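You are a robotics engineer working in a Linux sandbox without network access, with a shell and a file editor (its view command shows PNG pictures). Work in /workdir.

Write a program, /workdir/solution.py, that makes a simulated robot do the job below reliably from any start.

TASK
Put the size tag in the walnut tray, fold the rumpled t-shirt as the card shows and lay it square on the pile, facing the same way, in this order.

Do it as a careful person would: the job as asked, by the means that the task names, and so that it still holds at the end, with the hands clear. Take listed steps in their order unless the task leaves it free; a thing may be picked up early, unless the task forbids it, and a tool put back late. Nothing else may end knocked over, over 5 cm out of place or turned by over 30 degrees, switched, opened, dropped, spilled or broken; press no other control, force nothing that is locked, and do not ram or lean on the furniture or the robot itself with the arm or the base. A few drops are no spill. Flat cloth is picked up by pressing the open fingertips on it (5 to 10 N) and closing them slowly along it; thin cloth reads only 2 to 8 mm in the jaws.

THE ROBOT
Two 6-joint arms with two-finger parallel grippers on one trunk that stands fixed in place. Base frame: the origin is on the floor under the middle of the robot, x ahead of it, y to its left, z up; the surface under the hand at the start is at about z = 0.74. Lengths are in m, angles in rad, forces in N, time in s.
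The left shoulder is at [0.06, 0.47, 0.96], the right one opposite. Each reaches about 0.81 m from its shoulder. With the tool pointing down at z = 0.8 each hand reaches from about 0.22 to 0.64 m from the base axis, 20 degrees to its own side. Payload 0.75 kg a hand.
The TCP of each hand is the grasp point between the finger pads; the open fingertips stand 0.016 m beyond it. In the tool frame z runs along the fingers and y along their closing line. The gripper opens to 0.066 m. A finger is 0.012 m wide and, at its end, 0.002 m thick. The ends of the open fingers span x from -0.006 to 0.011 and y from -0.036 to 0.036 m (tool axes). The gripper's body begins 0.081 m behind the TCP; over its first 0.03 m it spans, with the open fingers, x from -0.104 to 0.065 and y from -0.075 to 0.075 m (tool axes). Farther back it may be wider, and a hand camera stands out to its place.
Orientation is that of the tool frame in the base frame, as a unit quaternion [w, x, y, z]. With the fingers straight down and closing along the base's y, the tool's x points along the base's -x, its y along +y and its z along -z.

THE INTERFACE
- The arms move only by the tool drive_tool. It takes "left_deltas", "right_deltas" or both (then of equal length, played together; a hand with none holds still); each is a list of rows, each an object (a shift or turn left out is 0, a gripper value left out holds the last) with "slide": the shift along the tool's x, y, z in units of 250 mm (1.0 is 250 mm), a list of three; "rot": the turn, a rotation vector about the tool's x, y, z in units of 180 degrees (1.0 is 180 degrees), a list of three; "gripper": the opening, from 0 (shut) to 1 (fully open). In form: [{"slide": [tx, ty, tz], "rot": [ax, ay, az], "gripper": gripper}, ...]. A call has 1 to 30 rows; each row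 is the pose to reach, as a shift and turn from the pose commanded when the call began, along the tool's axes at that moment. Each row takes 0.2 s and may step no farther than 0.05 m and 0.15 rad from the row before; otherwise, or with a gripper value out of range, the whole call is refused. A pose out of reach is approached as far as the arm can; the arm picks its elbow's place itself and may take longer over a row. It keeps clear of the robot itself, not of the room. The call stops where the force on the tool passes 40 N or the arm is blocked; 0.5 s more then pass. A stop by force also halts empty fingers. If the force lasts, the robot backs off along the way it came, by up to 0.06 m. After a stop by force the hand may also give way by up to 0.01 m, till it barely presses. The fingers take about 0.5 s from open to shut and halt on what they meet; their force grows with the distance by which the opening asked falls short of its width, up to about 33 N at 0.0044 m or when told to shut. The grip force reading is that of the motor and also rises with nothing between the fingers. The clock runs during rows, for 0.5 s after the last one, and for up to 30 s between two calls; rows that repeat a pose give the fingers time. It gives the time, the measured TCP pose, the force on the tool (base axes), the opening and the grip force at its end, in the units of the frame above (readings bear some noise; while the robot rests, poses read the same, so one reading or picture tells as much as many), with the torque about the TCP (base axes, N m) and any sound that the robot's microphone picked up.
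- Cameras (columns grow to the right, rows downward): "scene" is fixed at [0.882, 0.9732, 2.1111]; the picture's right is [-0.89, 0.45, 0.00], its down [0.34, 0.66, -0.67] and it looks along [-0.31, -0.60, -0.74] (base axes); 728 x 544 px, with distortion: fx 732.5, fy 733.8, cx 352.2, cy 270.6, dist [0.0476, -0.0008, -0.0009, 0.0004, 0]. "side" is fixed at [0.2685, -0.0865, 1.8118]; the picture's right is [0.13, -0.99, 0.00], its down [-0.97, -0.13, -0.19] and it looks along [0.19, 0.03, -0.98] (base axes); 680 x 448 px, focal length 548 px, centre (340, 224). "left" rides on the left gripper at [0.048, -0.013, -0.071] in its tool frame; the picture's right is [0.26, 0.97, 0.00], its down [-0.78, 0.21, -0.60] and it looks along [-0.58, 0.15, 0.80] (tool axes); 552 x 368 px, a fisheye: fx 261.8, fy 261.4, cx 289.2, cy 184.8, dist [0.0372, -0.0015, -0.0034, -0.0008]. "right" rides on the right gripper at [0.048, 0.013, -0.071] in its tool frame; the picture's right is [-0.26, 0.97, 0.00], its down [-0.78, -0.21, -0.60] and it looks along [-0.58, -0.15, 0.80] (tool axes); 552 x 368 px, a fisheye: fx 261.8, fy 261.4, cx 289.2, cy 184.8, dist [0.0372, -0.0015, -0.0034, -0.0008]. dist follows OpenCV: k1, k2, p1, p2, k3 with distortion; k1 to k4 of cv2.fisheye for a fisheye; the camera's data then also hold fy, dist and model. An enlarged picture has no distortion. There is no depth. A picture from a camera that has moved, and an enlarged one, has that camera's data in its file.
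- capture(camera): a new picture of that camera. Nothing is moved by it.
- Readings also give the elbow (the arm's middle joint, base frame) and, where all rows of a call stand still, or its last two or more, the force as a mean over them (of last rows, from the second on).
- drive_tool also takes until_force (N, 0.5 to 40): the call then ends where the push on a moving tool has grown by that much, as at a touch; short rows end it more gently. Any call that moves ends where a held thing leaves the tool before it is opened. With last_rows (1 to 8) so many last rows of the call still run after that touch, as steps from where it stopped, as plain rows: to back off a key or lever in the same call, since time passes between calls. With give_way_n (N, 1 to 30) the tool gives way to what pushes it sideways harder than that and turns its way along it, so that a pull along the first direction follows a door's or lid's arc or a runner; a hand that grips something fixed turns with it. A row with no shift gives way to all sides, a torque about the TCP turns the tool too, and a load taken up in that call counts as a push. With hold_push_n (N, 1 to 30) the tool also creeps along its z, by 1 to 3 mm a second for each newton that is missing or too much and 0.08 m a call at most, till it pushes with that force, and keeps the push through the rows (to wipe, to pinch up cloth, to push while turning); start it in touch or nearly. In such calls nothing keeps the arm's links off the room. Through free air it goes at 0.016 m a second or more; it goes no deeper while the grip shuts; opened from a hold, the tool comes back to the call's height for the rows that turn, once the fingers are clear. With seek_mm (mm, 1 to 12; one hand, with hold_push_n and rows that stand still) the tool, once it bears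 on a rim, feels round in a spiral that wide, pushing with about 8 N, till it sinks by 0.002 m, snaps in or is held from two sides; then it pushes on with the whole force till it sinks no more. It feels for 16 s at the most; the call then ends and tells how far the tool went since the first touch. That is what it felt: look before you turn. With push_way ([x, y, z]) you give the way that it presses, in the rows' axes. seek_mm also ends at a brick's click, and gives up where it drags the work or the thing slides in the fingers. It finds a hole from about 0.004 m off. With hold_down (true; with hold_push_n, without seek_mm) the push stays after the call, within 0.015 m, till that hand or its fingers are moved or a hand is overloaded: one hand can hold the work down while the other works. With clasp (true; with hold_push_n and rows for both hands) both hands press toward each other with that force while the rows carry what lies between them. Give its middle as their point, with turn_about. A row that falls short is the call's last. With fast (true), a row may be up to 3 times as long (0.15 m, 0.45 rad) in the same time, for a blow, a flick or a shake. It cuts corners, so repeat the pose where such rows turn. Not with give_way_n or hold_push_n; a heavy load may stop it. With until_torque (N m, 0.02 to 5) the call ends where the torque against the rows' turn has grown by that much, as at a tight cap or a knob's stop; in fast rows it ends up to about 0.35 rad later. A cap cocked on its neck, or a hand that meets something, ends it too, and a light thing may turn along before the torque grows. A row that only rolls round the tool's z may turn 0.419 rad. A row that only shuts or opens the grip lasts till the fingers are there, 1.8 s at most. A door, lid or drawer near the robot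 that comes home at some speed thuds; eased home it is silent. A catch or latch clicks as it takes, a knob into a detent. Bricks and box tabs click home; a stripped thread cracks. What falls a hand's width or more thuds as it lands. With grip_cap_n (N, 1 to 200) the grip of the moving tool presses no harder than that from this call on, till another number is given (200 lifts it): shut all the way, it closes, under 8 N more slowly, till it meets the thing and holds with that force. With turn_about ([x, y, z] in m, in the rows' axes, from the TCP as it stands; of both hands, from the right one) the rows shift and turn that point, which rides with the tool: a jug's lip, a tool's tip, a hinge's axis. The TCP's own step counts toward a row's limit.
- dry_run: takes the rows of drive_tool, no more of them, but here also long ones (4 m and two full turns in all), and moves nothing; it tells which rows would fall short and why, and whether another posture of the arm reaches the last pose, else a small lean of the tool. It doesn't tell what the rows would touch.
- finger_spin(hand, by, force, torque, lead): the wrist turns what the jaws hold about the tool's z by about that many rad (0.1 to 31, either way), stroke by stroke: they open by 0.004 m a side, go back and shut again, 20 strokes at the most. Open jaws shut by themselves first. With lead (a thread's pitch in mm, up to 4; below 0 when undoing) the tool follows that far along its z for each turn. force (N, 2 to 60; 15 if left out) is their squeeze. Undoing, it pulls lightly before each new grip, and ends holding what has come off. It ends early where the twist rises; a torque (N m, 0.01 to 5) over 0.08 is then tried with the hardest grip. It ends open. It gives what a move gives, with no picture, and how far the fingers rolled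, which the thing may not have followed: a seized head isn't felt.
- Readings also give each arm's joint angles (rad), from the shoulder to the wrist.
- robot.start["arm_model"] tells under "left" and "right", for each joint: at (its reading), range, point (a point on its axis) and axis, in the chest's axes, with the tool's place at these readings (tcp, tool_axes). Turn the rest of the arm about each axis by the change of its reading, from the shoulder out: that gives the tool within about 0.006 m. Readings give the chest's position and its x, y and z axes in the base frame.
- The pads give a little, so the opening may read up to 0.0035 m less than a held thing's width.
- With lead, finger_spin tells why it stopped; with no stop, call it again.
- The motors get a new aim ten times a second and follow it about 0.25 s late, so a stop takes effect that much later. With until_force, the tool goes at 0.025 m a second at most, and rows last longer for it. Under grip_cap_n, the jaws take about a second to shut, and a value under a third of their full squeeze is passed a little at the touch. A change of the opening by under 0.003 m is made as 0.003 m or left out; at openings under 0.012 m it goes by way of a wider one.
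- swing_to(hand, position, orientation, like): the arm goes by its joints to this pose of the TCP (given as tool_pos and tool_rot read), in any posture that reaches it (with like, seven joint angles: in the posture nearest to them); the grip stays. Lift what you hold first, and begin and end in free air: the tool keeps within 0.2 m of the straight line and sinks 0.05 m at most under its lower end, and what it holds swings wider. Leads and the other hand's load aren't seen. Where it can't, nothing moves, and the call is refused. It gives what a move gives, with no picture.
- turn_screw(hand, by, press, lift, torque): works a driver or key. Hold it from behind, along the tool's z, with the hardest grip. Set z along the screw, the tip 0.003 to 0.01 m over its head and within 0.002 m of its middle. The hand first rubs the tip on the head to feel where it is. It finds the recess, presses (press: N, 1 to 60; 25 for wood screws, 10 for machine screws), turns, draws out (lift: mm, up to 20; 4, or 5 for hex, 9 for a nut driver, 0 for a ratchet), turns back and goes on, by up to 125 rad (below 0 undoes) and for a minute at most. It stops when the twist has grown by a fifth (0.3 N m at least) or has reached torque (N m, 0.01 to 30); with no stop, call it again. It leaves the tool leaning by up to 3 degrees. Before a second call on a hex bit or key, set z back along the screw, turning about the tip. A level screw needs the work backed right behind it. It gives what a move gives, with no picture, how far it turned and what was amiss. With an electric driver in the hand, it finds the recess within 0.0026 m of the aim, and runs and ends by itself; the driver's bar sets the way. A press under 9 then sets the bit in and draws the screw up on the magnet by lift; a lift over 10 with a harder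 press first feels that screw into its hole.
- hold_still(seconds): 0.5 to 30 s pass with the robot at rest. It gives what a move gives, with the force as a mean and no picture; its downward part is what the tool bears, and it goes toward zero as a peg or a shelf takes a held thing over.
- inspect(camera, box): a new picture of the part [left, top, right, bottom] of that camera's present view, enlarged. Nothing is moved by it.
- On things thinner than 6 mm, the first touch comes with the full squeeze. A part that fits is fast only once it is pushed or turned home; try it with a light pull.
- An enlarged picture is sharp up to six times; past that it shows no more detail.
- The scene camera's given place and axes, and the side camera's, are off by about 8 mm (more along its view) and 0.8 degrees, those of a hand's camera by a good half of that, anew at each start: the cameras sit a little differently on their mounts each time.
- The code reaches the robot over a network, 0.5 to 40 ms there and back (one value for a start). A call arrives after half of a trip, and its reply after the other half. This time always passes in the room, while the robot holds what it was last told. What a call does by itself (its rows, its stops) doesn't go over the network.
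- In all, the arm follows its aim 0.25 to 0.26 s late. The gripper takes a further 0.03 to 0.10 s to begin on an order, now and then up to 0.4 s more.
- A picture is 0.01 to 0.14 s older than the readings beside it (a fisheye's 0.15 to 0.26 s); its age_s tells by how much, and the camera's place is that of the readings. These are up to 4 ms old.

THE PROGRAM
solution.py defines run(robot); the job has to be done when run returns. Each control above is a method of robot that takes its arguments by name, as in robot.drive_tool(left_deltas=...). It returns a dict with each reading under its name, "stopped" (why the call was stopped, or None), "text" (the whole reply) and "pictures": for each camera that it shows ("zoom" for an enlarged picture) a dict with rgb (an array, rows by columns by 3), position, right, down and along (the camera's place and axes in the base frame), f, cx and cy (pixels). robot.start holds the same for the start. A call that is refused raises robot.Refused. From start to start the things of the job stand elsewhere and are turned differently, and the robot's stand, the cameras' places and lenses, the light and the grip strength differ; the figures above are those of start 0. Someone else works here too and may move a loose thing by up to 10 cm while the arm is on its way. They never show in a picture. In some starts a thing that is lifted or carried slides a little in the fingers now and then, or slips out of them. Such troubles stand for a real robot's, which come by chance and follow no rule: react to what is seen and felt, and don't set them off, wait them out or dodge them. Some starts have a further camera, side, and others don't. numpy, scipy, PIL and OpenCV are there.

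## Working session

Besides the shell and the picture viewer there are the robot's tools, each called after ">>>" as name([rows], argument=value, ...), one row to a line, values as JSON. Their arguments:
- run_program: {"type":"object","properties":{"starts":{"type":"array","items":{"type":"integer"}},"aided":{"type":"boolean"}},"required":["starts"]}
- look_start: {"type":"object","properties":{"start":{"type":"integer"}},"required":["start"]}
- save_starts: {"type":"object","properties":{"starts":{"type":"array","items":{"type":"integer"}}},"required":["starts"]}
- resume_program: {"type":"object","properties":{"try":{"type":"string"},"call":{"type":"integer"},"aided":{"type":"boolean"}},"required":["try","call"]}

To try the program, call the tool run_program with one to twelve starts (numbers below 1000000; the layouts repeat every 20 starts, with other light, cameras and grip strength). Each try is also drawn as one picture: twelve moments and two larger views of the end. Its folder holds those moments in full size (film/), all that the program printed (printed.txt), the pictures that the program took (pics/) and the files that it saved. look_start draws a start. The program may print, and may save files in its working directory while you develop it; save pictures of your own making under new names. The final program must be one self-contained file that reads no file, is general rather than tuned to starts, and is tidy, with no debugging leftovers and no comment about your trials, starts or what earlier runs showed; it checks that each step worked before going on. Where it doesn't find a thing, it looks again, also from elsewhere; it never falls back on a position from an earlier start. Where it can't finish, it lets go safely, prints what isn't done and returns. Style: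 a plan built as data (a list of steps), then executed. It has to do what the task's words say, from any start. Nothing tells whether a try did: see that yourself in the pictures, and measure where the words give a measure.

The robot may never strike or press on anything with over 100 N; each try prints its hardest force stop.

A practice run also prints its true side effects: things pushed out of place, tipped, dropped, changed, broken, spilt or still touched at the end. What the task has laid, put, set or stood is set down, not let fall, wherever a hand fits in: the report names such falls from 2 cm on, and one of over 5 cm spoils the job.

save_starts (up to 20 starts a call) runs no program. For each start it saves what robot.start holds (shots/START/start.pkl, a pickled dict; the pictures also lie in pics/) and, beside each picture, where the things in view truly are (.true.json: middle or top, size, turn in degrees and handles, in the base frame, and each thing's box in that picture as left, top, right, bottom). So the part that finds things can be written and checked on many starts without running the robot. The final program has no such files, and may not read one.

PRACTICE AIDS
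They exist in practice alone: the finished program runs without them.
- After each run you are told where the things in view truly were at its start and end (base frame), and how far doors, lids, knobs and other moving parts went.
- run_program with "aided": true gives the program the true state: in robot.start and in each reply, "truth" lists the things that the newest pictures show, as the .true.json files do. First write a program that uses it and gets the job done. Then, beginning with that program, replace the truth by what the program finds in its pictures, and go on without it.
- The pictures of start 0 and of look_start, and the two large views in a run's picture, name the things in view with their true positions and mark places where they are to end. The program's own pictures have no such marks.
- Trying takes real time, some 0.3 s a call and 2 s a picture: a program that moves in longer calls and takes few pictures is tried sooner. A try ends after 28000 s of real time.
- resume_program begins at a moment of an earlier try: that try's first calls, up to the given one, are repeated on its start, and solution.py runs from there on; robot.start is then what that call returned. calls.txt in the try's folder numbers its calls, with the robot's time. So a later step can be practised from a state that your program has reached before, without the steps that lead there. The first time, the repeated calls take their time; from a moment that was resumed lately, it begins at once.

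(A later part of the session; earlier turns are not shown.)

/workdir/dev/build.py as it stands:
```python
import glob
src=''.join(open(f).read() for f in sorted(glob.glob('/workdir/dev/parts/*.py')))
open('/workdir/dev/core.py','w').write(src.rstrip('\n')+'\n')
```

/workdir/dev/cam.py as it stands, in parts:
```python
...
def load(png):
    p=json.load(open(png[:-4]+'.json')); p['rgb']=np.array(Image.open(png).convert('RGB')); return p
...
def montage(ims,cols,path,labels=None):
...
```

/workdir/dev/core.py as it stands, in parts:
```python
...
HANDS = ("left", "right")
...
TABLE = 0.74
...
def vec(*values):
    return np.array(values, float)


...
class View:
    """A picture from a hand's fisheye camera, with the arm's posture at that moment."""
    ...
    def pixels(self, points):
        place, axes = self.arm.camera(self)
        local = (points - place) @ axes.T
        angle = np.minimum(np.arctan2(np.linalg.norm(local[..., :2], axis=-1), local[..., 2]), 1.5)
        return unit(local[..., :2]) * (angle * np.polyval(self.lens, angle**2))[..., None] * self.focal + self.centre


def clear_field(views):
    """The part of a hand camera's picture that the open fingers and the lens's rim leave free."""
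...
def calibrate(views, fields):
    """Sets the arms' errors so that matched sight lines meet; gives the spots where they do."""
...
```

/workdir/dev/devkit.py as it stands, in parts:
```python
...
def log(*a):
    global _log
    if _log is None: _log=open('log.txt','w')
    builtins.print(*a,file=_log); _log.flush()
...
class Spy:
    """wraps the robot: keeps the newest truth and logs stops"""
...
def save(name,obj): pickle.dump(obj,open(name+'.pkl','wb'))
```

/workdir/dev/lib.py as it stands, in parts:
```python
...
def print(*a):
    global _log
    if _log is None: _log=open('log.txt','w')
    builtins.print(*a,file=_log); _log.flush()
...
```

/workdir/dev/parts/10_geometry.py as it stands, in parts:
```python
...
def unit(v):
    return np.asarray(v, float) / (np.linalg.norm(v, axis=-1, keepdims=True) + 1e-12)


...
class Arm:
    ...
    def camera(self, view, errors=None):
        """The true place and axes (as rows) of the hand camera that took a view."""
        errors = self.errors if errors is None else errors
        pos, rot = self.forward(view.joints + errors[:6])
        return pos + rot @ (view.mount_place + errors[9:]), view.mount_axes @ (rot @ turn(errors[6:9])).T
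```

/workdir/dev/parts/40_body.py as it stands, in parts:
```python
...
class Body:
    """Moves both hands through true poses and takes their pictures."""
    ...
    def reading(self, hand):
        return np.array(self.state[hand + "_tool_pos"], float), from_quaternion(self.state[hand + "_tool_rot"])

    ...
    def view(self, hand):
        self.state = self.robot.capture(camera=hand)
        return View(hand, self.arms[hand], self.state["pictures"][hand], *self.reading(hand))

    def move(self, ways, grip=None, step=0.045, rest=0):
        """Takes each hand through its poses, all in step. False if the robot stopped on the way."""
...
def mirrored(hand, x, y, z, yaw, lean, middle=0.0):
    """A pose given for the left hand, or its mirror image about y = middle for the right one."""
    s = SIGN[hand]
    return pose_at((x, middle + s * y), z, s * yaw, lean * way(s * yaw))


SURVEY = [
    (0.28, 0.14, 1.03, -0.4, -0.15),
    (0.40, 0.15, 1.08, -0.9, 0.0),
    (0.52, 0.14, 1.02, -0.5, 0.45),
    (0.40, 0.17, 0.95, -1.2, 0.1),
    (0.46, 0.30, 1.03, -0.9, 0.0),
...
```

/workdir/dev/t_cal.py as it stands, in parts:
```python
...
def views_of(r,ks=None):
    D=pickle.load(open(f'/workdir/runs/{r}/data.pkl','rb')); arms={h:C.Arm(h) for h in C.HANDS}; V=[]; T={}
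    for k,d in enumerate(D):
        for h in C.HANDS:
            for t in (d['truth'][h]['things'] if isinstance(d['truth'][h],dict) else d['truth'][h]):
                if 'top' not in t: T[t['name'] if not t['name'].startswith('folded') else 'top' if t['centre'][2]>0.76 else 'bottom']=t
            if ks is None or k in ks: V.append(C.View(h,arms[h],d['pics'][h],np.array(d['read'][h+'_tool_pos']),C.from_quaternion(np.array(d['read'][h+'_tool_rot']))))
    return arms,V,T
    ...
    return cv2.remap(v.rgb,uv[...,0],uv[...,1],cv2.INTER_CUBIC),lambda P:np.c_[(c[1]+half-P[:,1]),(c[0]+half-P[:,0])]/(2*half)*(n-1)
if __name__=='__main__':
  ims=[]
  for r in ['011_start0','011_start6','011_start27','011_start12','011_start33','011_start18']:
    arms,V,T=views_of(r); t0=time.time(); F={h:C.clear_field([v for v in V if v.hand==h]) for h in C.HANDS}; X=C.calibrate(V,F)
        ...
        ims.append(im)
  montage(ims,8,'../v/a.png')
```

>>> run_program(starts=[30,31,32,33,34,35,36,37,38,39], aided=true)

```text
start 30: the program crashed; ended at 2 s after 2 calls; force stops 0; side effects: none; picture: runs/013_start30/film.png
truly, at the start (base frame, m): size tag middle [0.53, -0.365, 0.791], turned -96.0 degrees; walnut tray top [0.402, 0.24, 0.745], turned -79.0 degrees; rumpled green t-shirt middle [0.545, -0.029, 0.773], its own corners (two of the hem, then the upper outer ends) [[0.492, -0.108, 0.742], [0.47, 0.067, 0.745], [0.54, 0.039, 0.741], [0.548, -0.051, 0.741]], the middle of its top edge [0.562, 0.036, 0.742], 18% lying open; walnut tray middle [0.402, 0.24, 0.751], turned -79.0 degrees; folded green t-shirt middle [0.553, -0.374, 0.771], turned -101.0 degrees; folded green t-shirt middle [0.563, -0.377, 0.75], turned -103.0 degrees
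truly, at the end (base frame, m): size tag middle [0.53, -0.365, 0.791], turned -96.0 degrees; walnut tray top [0.402, 0.24, 0.745], turned -79.0 degrees; rumpled green t-shirt middle [0.545, -0.029, 0.773], its own corners (two of the hem, then the upper outer ends) [[0.492, -0.108, 0.742], [0.47, 0.067, 0.745], [0.54, 0.039, 0.741], [0.548, -0.051, 0.741]], the middle of its top edge [0.562, 0.036, 0.742], 18% lying open; walnut tray middle [0.402, 0.24, 0.751], turned -79.0 degrees; folded green t-shirt middle [0.553, -0.374, 0.771], turned -101.0 degrees
Traceback (most recent call last):
  File "solution.py", line 7, in run
    V+=[b.view(h) for h in HANDS]
        ~~~~~~^^^
  File "/workdir/dev/core.py", line 258, in view
    return View(hand, self.arms[hand], self.state["pictures"][hand], *self.reading(hand))
                                                                      ~~~~~~~~~~~~^^^^^^
  File "/workdir/dev/core.py", line 245, in reading
    return np.array(self.state[hand + "_tool_pos"], float), from_quaternion(self.state[hand + "_tool_rot"])
                    ~~~~~~~~~~^^^^^^^^^^^^^^^^^^^^
KeyError: 'left_tool_pos'

start 31: the program crashed; ended at 2 s after 2 calls; force stops 0; side effects: none; picture: runs/013_start31/film.png
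truly, at the start (base frame, m): size tag middle [0.372, -0.328, 0.791], turned -113.0 degrees; walnut tray top [0.424, 0.411, 0.745], turned -88.0 degrees; rumpled green t-shirt middle [0.397, 0.12, 0.773], its own corners (two of the hem, then the upper outer ends) [[0.319, 0.065, 0.742], [0.363, 0.236, 0.745], [0.417, 0.185, 0.741], [0.392, 0.099, 0.741]], the middle of its top edge [0.436, 0.174, 0.742], 18% lying open; folded green t-shirt middle [0.391, -0.344, 0.771], turned -117.0 degrees; folded green t-shirt middle [0.4, -0.34, 0.75], turned -120.0 degrees; walnut tray middle [0.424, 0.411, 0.751], turned -88.0 degrees
truly, at the end (base frame, m): size tag middle [0.372, -0.328, 0.791], turned -113.0 degrees; walnut tray top [0.424, 0.411, 0.745], turned -88.0 degrees; rumpled green t-shirt middle [0.397, 0.12, 0.773], its own corners (two of the hem, then the upper outer ends) [[0.319, 0.065, 0.742], [0.363, 0.236, 0.745], [0.417, 0.185, 0.741], [0.392, 0.099, 0.741]], the middle of its top edge [0.436, 0.174, 0.742], 18% lying open; folded green t-shirt middle [0.391, -0.344, 0.771], turned -117.0 degrees; folded green t-shirt middle [0.4, -0.34, 0.75], turned -120.0 degrees; walnut tray middle [0.424, 0.411, 0.751], turned -88.0 degrees
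Traceback (most recent call last):
  File "solution.py", line 7, in run
    V+=[b.view(h) for h in HANDS]
        ~~~~~~^^^
  File "/workdir/dev/core.py", line 258, in view
    return View(hand, self.arms[hand], self.state["pictures"][hand], *self.reading(hand))
                                                                      ~~~~~~~~~~~~^^^^^^
  File "/workdir/dev/core.py", line 245, in reading
    return np.array(self.state[hand + "_tool_pos"], float), from_quaternion(self.state[hand + "_tool_rot"])
                    ~~~~~~~~~~^^^^^^^^^^^^^^^^^^^^
KeyError: 'left_tool_pos'

start 32: the program crashed; ended at 2 s after 2 calls; force stops 0; side effects: none; picture: runs/013_start32/film.png
truly, at the start (base frame, m): size tag middle [0.434, -0.321, 0.791], turned -75.0 degrees; walnut tray top [0.531, 0.261, 0.745], turned -69.0 degrees; rumpled green t-shirt middle [0.53, -0.016, 0.773], its own corners (two of the hem, then the upper outer ends) [[0.508, -0.108, 0.742], [0.428, 0.05, 0.745], [0.503, 0.047, 0.741], [0.54, -0.035, 0.741]], the middle of its top edge [0.524, 0.052, 0.742], 19% lying open; folded green t-shirt middle [0.459, -0.321, 0.771], turned -80.0 degrees; walnut tray middle [0.531, 0.261, 0.751], turned -69.0 degrees; folded green t-shirt middle [0.47, -0.309, 0.75], turned -82.0 degrees
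truly, at the end (base frame, m): size tag middle [0.434, -0.321, 0.791], turned -75.0 degrees; walnut tray top [0.531, 0.261, 0.745], turned -69.0 degrees; rumpled green t-shirt middle [0.53, -0.016, 0.773], its own corners (two of the hem, then the upper outer ends) [[0.508, -0.108, 0.742], [0.428, 0.05, 0.745], [0.503, 0.047, 0.741], [0.54, -0.035, 0.741]], the middle of its top edge [0.524, 0.052, 0.742], 19% lying open; folded green t-shirt middle [0.459, -0.321, 0.771], turned -80.0 degrees; folded green t-shirt middle [0.47, -0.309, 0.75], turned -82.0 degrees; walnut tray middle [0.531, 0.261, 0.751], turned -69.0 degrees
Traceback (most recent call last):
  File "solution.py", line 7, in run
    V+=[b.view(h) for h in HANDS]
        ~~~~~~^^^
  File "/workdir/dev/core.py", line 258, in view
    return View(hand, self.arms[hand], self.state["pictures"][hand], *self.reading(hand))
                                                                      ~~~~~~~~~~~~^^^^^^
  File "/workdir/dev/core.py", line 245, in reading
    return np.array(self.state[hand + "_tool_pos"], float), from_quaternion(self.state[hand + "_tool_rot"])
                    ~~~~~~~~~~^^^^^^^^^^^^^^^^^^^^
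KeyError: 'left_tool_pos'

start 33: the program crashed; ended at 2 s after 2 calls; force stops 0; side effects: none; picture: runs/013_start33/film.png
truly, at the start (base frame, m): size tag middle [0.394, -0.37, 0.791], turned -67.0 degrees; walnut tray top [0.341, 0.335, 0.745], turned -58.0 degrees; rumpled green t-shirt middle [0.482, 0.085, 0.773], its own corners (two of the hem, then the upper outer ends) [[0.461, -0.008, 0.742], [0.379, 0.149, 0.745], [0.454, 0.147, 0.741], [0.493, 0.066, 0.741]], the middle of its top edge [0.476, 0.152, 0.742], 18% lying open; walnut tray middle [0.341, 0.335, 0.751], turned -58.0 degrees; folded green t-shirt middle [0.419, -0.367, 0.771], turned -72.0 degrees; folded green t-shirt middle [0.428, -0.357, 0.75], turned -74.0 degrees
truly, at the end (base frame, m): size tag middle [0.394, -0.37, 0.791], turned -67.0 degrees; walnut tray top [0.341, 0.335, 0.745], turned -58.0 degrees; rumpled green t-shirt middle [0.482, 0.085, 0.773], its own corners (two of the hem, then the upper outer ends) [[0.461, -0.008, 0.742], [0.379, 0.149, 0.745], [0.454, 0.147, 0.741], [0.493, 0.066, 0.741]], the middle of its top edge [0.476, 0.152, 0.742], 18% lying open; walnut tray middle [0.341, 0.335, 0.751], turned -58.0 degrees; folded green t-shirt middle [0.419, -0.367, 0.771], turned -72.0 degrees; folded green t-shirt middle [0.428, -0.357, 0.75], turned -74.0 degrees
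Traceback (most recent call last):
  File "solution.py", line 7, in run
    V+=[b.view(h) for h in HANDS]
        ~~~~~~^^^
  File "/workdir/dev/core.py", line 258, in view
    return View(hand, self.arms[hand], self.state["pictures"][hand], *self.reading(hand))
                                                                      ~~~~~~~~~~~~^^^^^^
  File "/workdir/dev/core.py", line 245, in reading
    return np.array(self.state[hand + "_tool_pos"], float), from_quaternion(self.state[hand + "_tool_rot"])
                    ~~~~~~~~~~^^^^^^^^^^^^^^^^^^^^
KeyError: 'left_tool_pos'

start 34: the program crashed; ended at 2 s after 2 calls; force stops 0; side effects: none; picture: runs/013_start34/film.png
truly, at the start (base frame, m): size tag middle [0.46, -0.266, 0.791], turned -88.0 degrees; walnut tray top [0.414, 0.284, 0.745], turned -110.0 degrees; rumpled green t-shirt middle [0.458, 0.022, 0.773], its own corners (two of the hem, then the upper outer ends) [[0.437, -0.07, 0.742], [0.356, 0.087, 0.745], [0.43, 0.085, 0.741], [0.469, 0.003, 0.741]], the middle of its top edge [0.452, 0.09, 0.742], 18% lying open; folded green t-shirt middle [0.485, -0.272, 0.771], turned -93.0 degrees; folded green t-shirt middle [0.495, -0.272, 0.75], turned -96.0 degrees; walnut tray middle [0.414, 0.284, 0.751], turned -110.0 degrees
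truly, at the end (base frame, m): size tag middle [0.46, -0.266, 0.791], turned -88.0 degrees; walnut tray top [0.414, 0.284, 0.745], turned -110.0 degrees; rumpled green t-shirt middle [0.458, 0.022, 0.773], its own corners (two of the hem, then the upper outer ends) [[0.437, -0.07, 0.742], [0.356, 0.087, 0.745], [0.43, 0.085, 0.741], [0.469, 0.003, 0.741]], the middle of its top edge [0.452, 0.09, 0.742], 18% lying open; walnut tray middle [0.414, 0.284, 0.751], turned -110.0 degrees; folded green t-shirt middle [0.485, -0.272, 0.771], turned -93.0 degrees; folded green t-shirt middle [0.495, -0.272, 0.75], turned -96.0 degrees
Traceback (most recent call last):
  File "solution.py", line 7, in run
    V+=[b.view(h) for h in HANDS]
        ~~~~~~^^^
  File "/workdir/dev/core.py", line 258, in view
    return View(hand, self.arms[hand], self.state["pictures"][hand], *self.reading(hand))
                                                                      ~~~~~~~~~~~~^^^^^^
  File "/workdir/dev/core.py", line 245, in reading
    return np.array(self.state[hand + "_tool_pos"], float), from_quaternion(self.state[hand + "_tool_rot"])
                    ~~~~~~~~~~^^^^^^^^^^^^^^^^^^^^
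KeyError: 'left_tool_pos'

start 35: the program crashed; ended at 2 s after 2 calls; force stops 0; side effects: none; picture: runs/013_start35/film.png
truly, at the start (base frame, m): size tag middle [0.389, -0.269, 0.791], turned -110.0 degrees; walnut tray top [0.365, 0.28, 0.745], turned -120.0 degrees; rumpled green t-shirt middle [0.42, 0.097, 0.773], its own corners (two of the hem, then the upper outer ends) [[0.402, 0.004, 0.742], [0.314, 0.157, 0.745], [0.389, 0.158, 0.741], [0.431, 0.078, 0.741]], the middle of its top edge [0.411, 0.163, 0.742], 19% lying open; folded green t-shirt middle [0.41, -0.284, 0.771], turned -115.0 degrees; folded green t-shirt middle [0.419, -0.28, 0.75], turned -118.0 degrees; walnut tray middle [0.365, 0.28, 0.751], turned -120.0 degrees
truly, at the end (base frame, m): size tag middle [0.389, -0.269, 0.791], turned -110.0 degrees; walnut tray top [0.365, 0.28, 0.745], turned -120.0 degrees; rumpled green t-shirt middle [0.42, 0.097, 0.773], its own corners (two of the hem, then the upper outer ends) [[0.402, 0.004, 0.742], [0.314, 0.157, 0.745], [0.389, 0.158, 0.741], [0.431, 0.078, 0.741]], the middle of its top edge [0.411, 0.163, 0.742], 19% lying open; folded green t-shirt middle [0.41, -0.284, 0.771], turned -115.0 degrees; walnut tray middle [0.365, 0.28, 0.751], turned -120.0 degrees; folded green t-shirt middle [0.419, -0.28, 0.75], turned -118.0 degrees
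Traceback (most recent call last):
  File "solution.py", line 7, in run
    V+=[b.view(h) for h in HANDS]
        ~~~~~~^^^
  File "/workdir/dev/core.py", line 258, in view
    return View(hand, self.arms[hand], self.state["pictures"][hand], *self.reading(hand))
                                                                      ~~~~~~~~~~~~^^^^^^
  File "/workdir/dev/core.py", line 245, in reading
    return np.array(self.state[hand + "_tool_pos"], float), from_quaternion(self.state[hand + "_tool_rot"])
                    ~~~~~~~~~~^^^^^^^^^^^^^^^^^^^^
KeyError: 'left_tool_pos'

start 36: the program crashed; ended at 2 s after 2 calls; force stops 0; side effects: none; picture: runs/013_start36/film.png
truly, at the start (base frame, m): size tag middle [0.379, -0.529, 0.791], turned -82.0 degrees; walnut tray top [0.451, 0.214, 0.745], turned -74.0 degrees; rumpled green t-shirt middle [0.516, -0.102, 0.773], its own corners (two of the hem, then the upper outer ends) [[0.48, -0.19, 0.742], [0.425, -0.022, 0.745], [0.498, -0.036, 0.741], [0.523, -0.123, 0.741]], the middle of its top edge [0.52, -0.035, 0.742], 18% lying open; walnut tray middle [0.451, 0.214, 0.751], turned -74.0 degrees
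truly, at the end (base frame, m): size tag middle [0.379, -0.529, 0.791], turned -82.0 degrees; walnut tray top [0.451, 0.214, 0.745], turned -74.0 degrees; rumpled green t-shirt middle [0.516, -0.102, 0.773], its own corners (two of the hem, then the upper outer ends) [[0.48, -0.19, 0.742], [0.425, -0.022, 0.745], [0.498, -0.036, 0.741], [0.523, -0.123, 0.741]], the middle of its top edge [0.52, -0.035, 0.742], 18% lying open; walnut tray middle [0.451, 0.214, 0.751], turned -74.0 degrees
Traceback (most recent call last):
  File "solution.py", line 7, in run
    V+=[b.view(h) for h in HANDS]
        ~~~~~~^^^
  File "/workdir/dev/core.py", line 258, in view
    return View(hand, self.arms[hand], self.state["pictures"][hand], *self.reading(hand))
                                                                      ~~~~~~~~~~~~^^^^^^
  File "/workdir/dev/core.py", line 245, in reading
    return np.array(self.state[hand + "_tool_pos"], float), from_quaternion(self.state[hand + "_tool_rot"])
                    ~~~~~~~~~~^^^^^^^^^^^^^^^^^^^^
KeyError: 'left_tool_pos'

start 37: the program crashed; ended at 2 s after 2 calls; force stops 0; side effects: none; picture: runs/013_start37/film.png
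truly, at the start (base frame, m): size tag middle [0.47, -0.451, 0.791], turned -99.0 degrees; walnut tray top [0.367, 0.094, 0.745], turned -105.0 degrees; rumpled green t-shirt middle [0.552, -0.068, 0.773], its own corners (two of the hem, then the upper outer ends) [[0.522, -0.158, 0.742], [0.456, 0.006, 0.745], [0.53, -0.003, 0.741], [0.561, -0.088, 0.741]], the middle of its top edge [0.552, -0.001, 0.742], 19% lying open; walnut tray middle [0.367, 0.094, 0.751], turned -105.0 degrees; folded green t-shirt middle [0.493, -0.462, 0.771], turned -103.0 degrees; folded green t-shirt middle [0.502, -0.463, 0.75], turned -106.0 degrees
truly, at the end (base frame, m): size tag middle [0.47, -0.451, 0.791], turned -99.0 degrees; walnut tray top [0.367, 0.094, 0.745], turned -105.0 degrees; rumpled green t-shirt middle [0.552, -0.068, 0.773], its own corners (two of the hem, then the upper outer ends) [[0.522, -0.158, 0.742], [0.456, 0.006, 0.745], [0.53, -0.003, 0.741], [0.561, -0.088, 0.741]], the middle of its top edge [0.552, -0.001, 0.742], 19% lying open; walnut tray middle [0.367, 0.094, 0.751], turned -105.0 degrees
Traceback (most recent call last):
  File "solution.py", line 7, in run
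    V+=[b.view(h) for h in HANDS]
        ~~~~~~^^^
  File "/workdir/dev/core.py", line 258, in view
    return View(hand, self.arms[hand], self.state["pictures"][hand], *self.reading(hand))
                                                                      ~~~~~~~~~~~~^^^^^^
  File "/workdir/dev/core.py", line 245, in reading
    return np.array(self.state[hand + "_tool_pos"], float), from_quaternion(self.state[hand + "_tool_rot"])
                    ~~~~~~~~~~^^^^^^^^^^^^^^^^^^^^
KeyError: 'left_tool_pos'

start 38: the program crashed; ended at 2 s after 2 calls; force stops 0; side effects: none; picture: runs/013_start38/film.png
truly, at the start (base frame, m): size tag middle [0.459, -0.404, 0.791], turned -115.0 degrees; walnut tray top [0.346, 0.251, 0.745], turned -102.0 degrees; rumpled green t-shirt middle [0.386, -0.077, 0.773], its own corners (two of the hem, then the upper outer ends) [[0.356, -0.167, 0.742], [0.29, -0.003, 0.745], [0.364, -0.012, 0.741], [0.395, -0.097, 0.741]], the middle of its top edge [0.386, -0.01, 0.742], 18% lying open; walnut tray middle [0.346, 0.251, 0.751], turned -102.0 degrees; folded green t-shirt middle [0.477, -0.421, 0.771], turned -120.0 degrees; folded green t-shirt middle [0.486, -0.418, 0.75], turned -123.0 degrees
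truly, at the end (base frame, m): size tag middle [0.459, -0.404, 0.791], turned -115.0 degrees; walnut tray top [0.346, 0.251, 0.745], turned -102.0 degrees; rumpled green t-shirt middle [0.386, -0.077, 0.773], its own corners (two of the hem, then the upper outer ends) [[0.356, -0.167, 0.742], [0.29, -0.003, 0.745], [0.364, -0.012, 0.741], [0.395, -0.097, 0.741]], the middle of its top edge [0.386, -0.01, 0.742], 18% lying open; walnut tray middle [0.346, 0.251, 0.751], turned -102.0 degrees; folded green t-shirt middle [0.477, -0.421, 0.771], turned -120.0 degrees; folded green t-shirt middle [0.486, -0.418, 0.75], turned -123.0 degrees
Traceback (most recent call last):
  File "solution.py", line 7, in run
    V+=[b.view(h) for h in HANDS]
        ~~~~~~^^^
  File "/workdir/dev/core.py", line 258, in view
    return View(hand, self.arms[hand], self.state["pictures"][hand], *self.reading(hand))
                                                                      ~~~~~~~~~~~~^^^^^^
  File "/workdir/dev/core.py", line 245, in reading
    return np.array(self.state[hand + "_tool_pos"], float), from_quaternion(self.state[hand + "_tool_rot"])
                    ~~~~~~~~~~^^^^^^^^^^^^^^^^^^^^
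KeyError: 'left_tool_pos'

start 39: the program crashed; ended at 2 s after 2 calls; force stops 0; side effects: none; picture: runs/013_start39/film.png
truly, at the start (base frame, m): size tag middle [0.489, -0.399, 0.791], turned -88.0 degrees; walnut tray top [0.429, 0.316, 0.745], turned -91.0 degrees; rumpled green t-shirt middle [0.527, -0.002, 0.773], its own corners (two of the hem, then the upper outer ends) [[0.48, -0.084, 0.742], [0.447, 0.09, 0.745], [0.518, 0.066, 0.741], [0.531, -0.023, 0.741]], the middle of its top edge [0.54, 0.064, 0.742], 18% lying open; walnut tray middle [0.429, 0.316, 0.751], turned -91.0 degrees; folded green t-shirt middle [0.514, -0.405, 0.771], turned -92.0 degrees; folded green t-shirt middle [0.524, -0.404, 0.75], turned -95.0 degrees
truly, at the end (base frame, m): size tag middle [0.489, -0.399, 0.791], turned -88.0 degrees; walnut tray top [0.429, 0.316, 0.745], turned -91.0 degrees; rumpled green t-shirt middle [0.527, -0.002, 0.773], its own corners (two of the hem, then the upper outer ends) [[0.48, -0.084, 0.742], [0.447, 0.09, 0.745], [0.518, 0.066, 0.741], [0.531, -0.023, 0.741]], the middle of its top edge [0.54, 0.064, 0.742], 18% lying open; walnut tray middle [0.429, 0.316, 0.751], turned -91.0 degrees; folded green t-shirt middle [0.514, -0.405, 0.771], turned -92.0 degrees; folded green t-shirt middle [0.524, -0.404, 0.75], turned -95.0 degrees
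Traceback (most recent call last):
  File "solution.py", line 7, in run
    V+=[b.view(h) for h in HANDS]
        ~~~~~~^^^
  File "/workdir/dev/core.py", line 258, in view
    return View(hand, self.arms[hand], self.state["pictures"][hand], *self.reading(hand))
                                                                      ~~~~~~~~~~~~^^^^^^
  File "/workdir/dev/core.py", line 245, in reading
    return np.array(self.state[hand + "_tool_pos"], float), from_quaternion(self.state[hand + "_tool_rot"])
                    ~~~~~~~~~~^^^^^^^^^^^^^^^^^^^^
KeyError: 'left_tool_pos'
```

```bash
cd /workdir/dev; python3 - <<'EOF'
s=open('parts/40_body.py').read()
s=s.replace('''        self.state = self.robot.capture(camera=hand)
        return View(hand, self.arms[hand], self.state["pictures"][hand], *self.reading(hand))''','''        return View(hand, self.arms[hand], self.robot.capture(camera=hand)["pictures"][hand], *self.reading(hand))''')
open('parts/40_body.py','w').write(s)
EOF
python3 build.py; cat >> devkit.py <<'EOF'
def guarded(f):
    def run(robot):
        import traceback
        T0=time.time()
        try: f(Spy(robot))
        except Exception: log('CRASH',traceback.format_exc()); builtins.print('CRASH')
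        log('real',round(time.time()-T0))
    return run
EOF
cat > ../solution.py <<'EOF'
import sys; sys.path.insert(0,'/workdir/dev')
from devkit import *
@guarded
def run(r):
    b=Body(r); V=[]
    for row in SURVEY:
        b.move({h:[mirrored(h,*row)] for h in HANDS},grip=1,rest=1)
        V+=[b.view(h) for h in HANDS]
    save('survey',(V,r.T)); log('end',b.state['clock'])
EOF
rm -rf ../runs/012_* ../runs/013_*
```

```text
(no output)
```

>>> run_program(starts=[20], aided=true)

```text
start 20: the program ran to its end; ended at 19 s after 27 calls; force stops 0; side effects: none; picture: runs/014_start20/film.png
truly, at the start (base frame, m): size tag middle [0.476, -0.416, 0.791], turned -61.0 degrees; walnut tray top [0.371, 0.249, 0.745], turned -74.0 degrees; rumpled green t-shirt middle [0.363, 0.039, 0.773], its own corners (two of the hem, then the upper outer ends) [[0.317, -0.043, 0.742], [0.282, 0.13, 0.745], [0.353, 0.107, 0.741], [0.368, 0.018, 0.741]], the middle of its top edge [0.375, 0.106, 0.742], 18% lying open; walnut tray middle [0.371, 0.249, 0.751], turned -74.0 degrees; folded green t-shirt middle [0.501, -0.411, 0.771], turned -66.0 degrees; folded green t-shirt middle [0.508, -0.404, 0.75], turned -68.0 degrees
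truly, at the end (base frame, m): size tag middle [0.476, -0.416, 0.791], turned -61.0 degrees; walnut tray top [0.371, 0.249, 0.745], turned -74.0 degrees; rumpled green t-shirt middle [0.363, 0.039, 0.773], its own corners (two of the hem, then the upper outer ends) [[0.317, -0.043, 0.742], [0.282, 0.13, 0.745], [0.353, 0.107, 0.741], [0.368, 0.018, 0.741]], the middle of its top edge [0.375, 0.106, 0.742], 18% lying open; walnut tray middle [0.371, 0.249, 0.751], turned -74.0 degrees; folded green t-shirt middle [0.501, -0.411, 0.771], turned -66.0 degrees; folded green t-shirt middle [0.508, -0.404, 0.75], turned -68.0 degrees
```

```bash
cd /workdir/dev; cat > parts/30_map.py <<'EOF'
# ---------------------------------------------------------------- the table from above


class Eye:
    """What is known of one hand camera: its free field, and the table's colour in its pictures."""

    def __init__(self, views):
        self.field = clear_field(views)
        patch = Grid((0.32, 0.6), (-0.6, 0.6), 0.01)
        samples = []
        for view in views:
            colour, seen = patch.sample(view, self.tints(view), TABLE, self.field)
            colour = colour[seen > 0.6]
            samples.append(colour[colour[:, 2] > np.percentile(colour[:, 2], 40)] if len(colour) else colour)
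        self.table = np.median(np.vstack(samples), axis=0)

    @staticmethod
    def tints(view):
        """Per pixel, as logarithms: green over red, blue over green, and brightness."""
        red, green, blue = np.moveaxis(np.log(cv2.GaussianBlur(view.rgb.astype(np.float32), (0, 0), 0.7) + 8), 2, 0)
        return np.dstack([green - red, blue - green, (red + green + blue) / 3])


class Grid:
    """Square cells over a part of the table; rows run along x, columns along y."""

    def __init__(self, xs, ys, cell=0.002):
        self.cell, self.origin = cell, vec(xs[0], ys[0])
        self.xy = np.dstack(np.meshgrid(np.arange(*xs, cell), np.arange(*ys, cell), indexing="ij"))

    @classmethod
    def around(cls, xy, radius, cell=0.002):
        return cls((xy[0] - radius, xy[0] + radius), (xy[1] - radius, xy[1] + radius), cell)

    def sample(self, view, image, z, field):
        """An image laid on the plane at height z, and how steeply each cell is seen (0: not at all)."""
        points = np.dstack([self.xy, np.full(self.xy.shape[:2], z)])
        u, v = np.moveaxis(view.pixels(points).astype(np.float32), 2, 0)
        inside = cv2.remap(field.astype(np.float32), u, v, cv2.INTER_LINEAR) > 0.99
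        return cv2.remap(image, u, v, cv2.INTER_LINEAR), inside * unit(view.arm.camera(view)[0] - points)[..., 2]

    def read(self, layer, points):
        index = np.moveaxis((np.asarray(points) - self.origin) / self.cell, -1, 0)
        return ndimage.map_coordinates(layer.astype(np.float32), index.reshape(2, -1), order=1, mode="nearest").reshape(index.shape[1:])

    def opened(self, mask, radius):
        size = 2 * int(round(radius / self.cell)) + 1
        disc = cv2.getStructuringElement(cv2.MORPH_ELLIPSE, (size, size))
        return cv2.morphologyEx(mask.astype(np.uint8), cv2.MORPH_OPEN, disc) > 0

    def distance(self, mask):
        """Signed distance to a mask's outline, positive outside."""
        outside, inside = ndimage.distance_transform_edt(~mask), ndimage.distance_transform_edt(mask)
        return np.where(mask, 0.5 - inside, outside - 0.5) * self.cell

    def blobs(self, mask, least=0.0):
        """The mask's connected parts of at least that area, largest first, their holes filled."""
        labels, count = ndimage.label(mask)
        areas = np.bincount(labels.ravel(), minlength=count + 1)[1:] * self.cell**2
        return [ndimage.binary_fill_holes(labels == i + 1) for i in np.argsort(-areas) if areas[i] >= least]

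    def outline(self, mask):
        contours, _ = cv2.findContours(mask.astype(np.uint8), cv2.RETR_EXTERNAL, cv2.CHAIN_APPROX_NONE)
        return max(contours, key=len)[:, 0, ::-1] * self.cell + self.origin

    def area(self, mask):
        return mask.sum() * self.cell**2


class Chart:
    """Several views laid on one plane. Colours are given against the table's."""

    def __init__(self, grid, views, eyes, z):
        self.grid, layers, steep = grid, [], []
        for view in views:
            eye = eyes[view.hand]
            layer, seen = grid.sample(view, eye.tints(view), z, eye.field)
            layers.append(layer - eye.table)
            steep.append(np.where(seen > 0.5, seen, 0))
        layers, steep = np.array(layers), np.array(steep)
        weights = steep**12
        self.seen = steep.max(0) > 0
        self.green, self.blue, self.light = np.moveaxis((layers * weights[..., None]).sum(0) / (weights.sum(0)[..., None] + 1e-12), 2, 0)
        self.least_green = np.where(steep > 0, layers[..., 0], np.inf).min(0)
        self.cloth = self.seen & (self.green > 0.24)
        self.footprint = self.seen & (self.least_green > 0.18)


EOF
python3 build.py; cat > t_map.py <<'EOF'
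from t_cal import *
import os,glob
def survey(r):
    f=f'/workdir/runs/{r}/cal.pkl'
    if not os.path.exists(f):
        if r.startswith('011'): arms,V,T=views_of(r)
        else: V,T=pickle.load(open(f'/workdir/runs/{r}/survey.pkl','rb'))[:2]
        F={h:C.clear_field([v for v in V if v.hand==h]) for h in C.HANDS}; X=C.calibrate(V,F); pickle.dump((V,T,X),open(f,'wb'))
    V,T,X=pickle.load(open(f,'rb'))
    return V,T,X,{h:C.Eye([v for v in V if v.hand==h]) for h in C.HANDS}
def rgb_of(grid,V,eyes,z=0.742):
    L=[grid.sample(v,v.rgb,z,eyes[v.hand].field) for v in V]; w=np.array([np.where(s>0.5,s,0)**24 for _,s in L])
    return ((np.array([l for l,_ in L])*w[...,None]).sum(0)/(w.sum(0)[...,None]+1e-20)).astype(np.uint8)
def flip(a): return np.ascontiguousarray(a[::-1,::-1])
def pix(grid,P): return np.round((np.array(grid.xy.shape[:2])-1-(np.asarray(P)[...,:2]-grid.origin)/grid.cell)[...,::-1]).astype(np.int32)
def edge(im,m,col): m=flip(m).astype(np.uint8); im[(m>0)&(cv2.erode(m,np.ones((3,3)))==0)]=col
if __name__=='__main__':
    ims=[]
    for r in ['014_start20','011_start6','011_start27','011_start12']:
        V,T,X,eyes=survey(r); g=C.Grid((0.12,0.9),(-0.72,0.6),0.003); t0=time.time(); ch=C.Chart(g,V,eyes,0.742); print(r,len(X),eyes['left'].table,eyes['right'].table,time.time()-t0)
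        im=flip(rgb_of(g,V,eyes)); edge(im,ch.footprint,(255,0,255)); ims.append(im)
        ims.append(flip(np.clip(128+np.dstack([ch.green*250,ch.green*250,ch.blue*300]),0,255).astype(np.uint8)))
        ims.append(flip(np.clip(200+ch.light*120,0,255).astype(np.uint8)))
    montage(ims,3,'../v/a.png')
EOF
python3 t_map.py
```

```text
014_start20 3093 [-0.06 -0.17  5.27] [-0.07 -0.19  4.84] 2.2476258277893066
011_start6 6347 [-0.08 -0.19  5.16] [-0.07 -0.17  5.16] 1.8716683387756348
011_start27 4518 [-0.08 -0.2   5.25] [-0.12 -0.24  5.02] 1.7058513164520264
011_start12 3424 [-0.02 -0.15  5.21] [-0.09 -0.23  5.12] 1.8903656005859375
```

View /workdir/v/a.png

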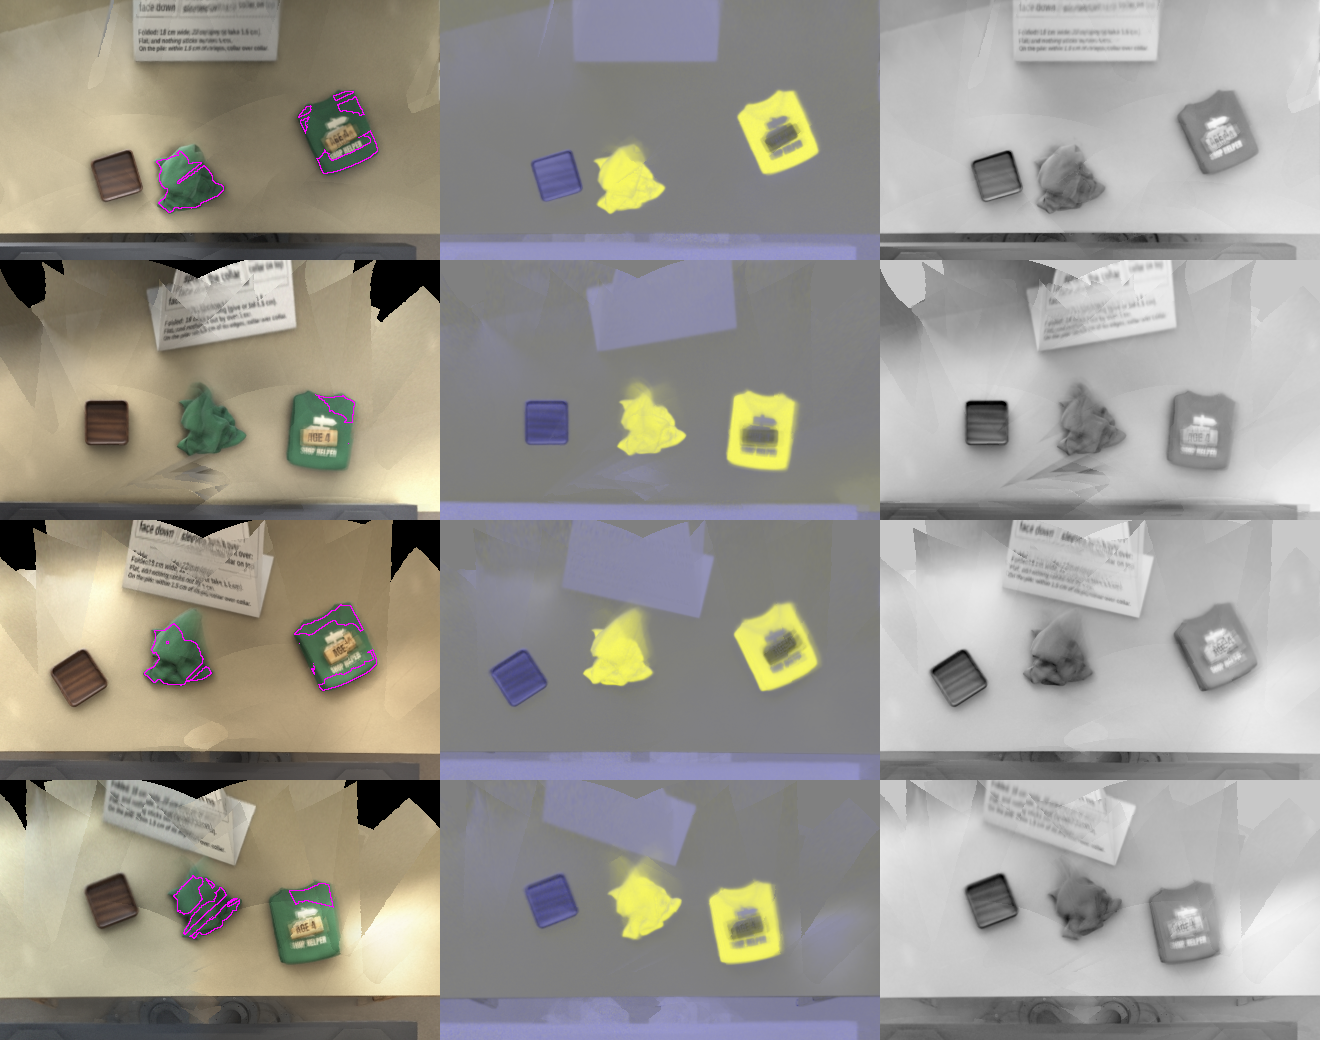

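```bash
cd /workdir/dev; cat > t_field.py <<'EOF'
from t_map import *
ims=[]
for r,h in [('014_start20','left'),('014_start20','right'),('011_start6','left'),('011_start6','right'),('011_start12','left'),('011_start12','right')]:
    V,T,X,eyes=survey(r); V=[v for v in V if v.hand==h]
    med=np.median([v.rgb for v in V],0).astype(np.uint8); m=eyes[h].field.astype(np.uint8); med[(m>0)&(cv2.erode(m,np.ones((5,5)))==0)]=(255,0,0)
    G=[]
    for v in V:
        l=np.log(cv2.GaussianBlur(v.rgb.astype(np.float32),(0,0),1.2)+8); G.append(np.sqrt((np.gradient(l,axis=0)**2+np.gradient(l,axis=1)**2).sum(2)))
    G=np.percentile(G,40,axis=0)
    ims+=[cv2.resize(i,None,fx=0.6,fy=0.6,interpolation=cv2.INTER_AREA) for i in (med,np.clip(G*2500,0,255).astype(np.uint8))]
montage(ims,4,'../v/a.png')
EOF
python3 t_field.py
```

```text
(no output)
```

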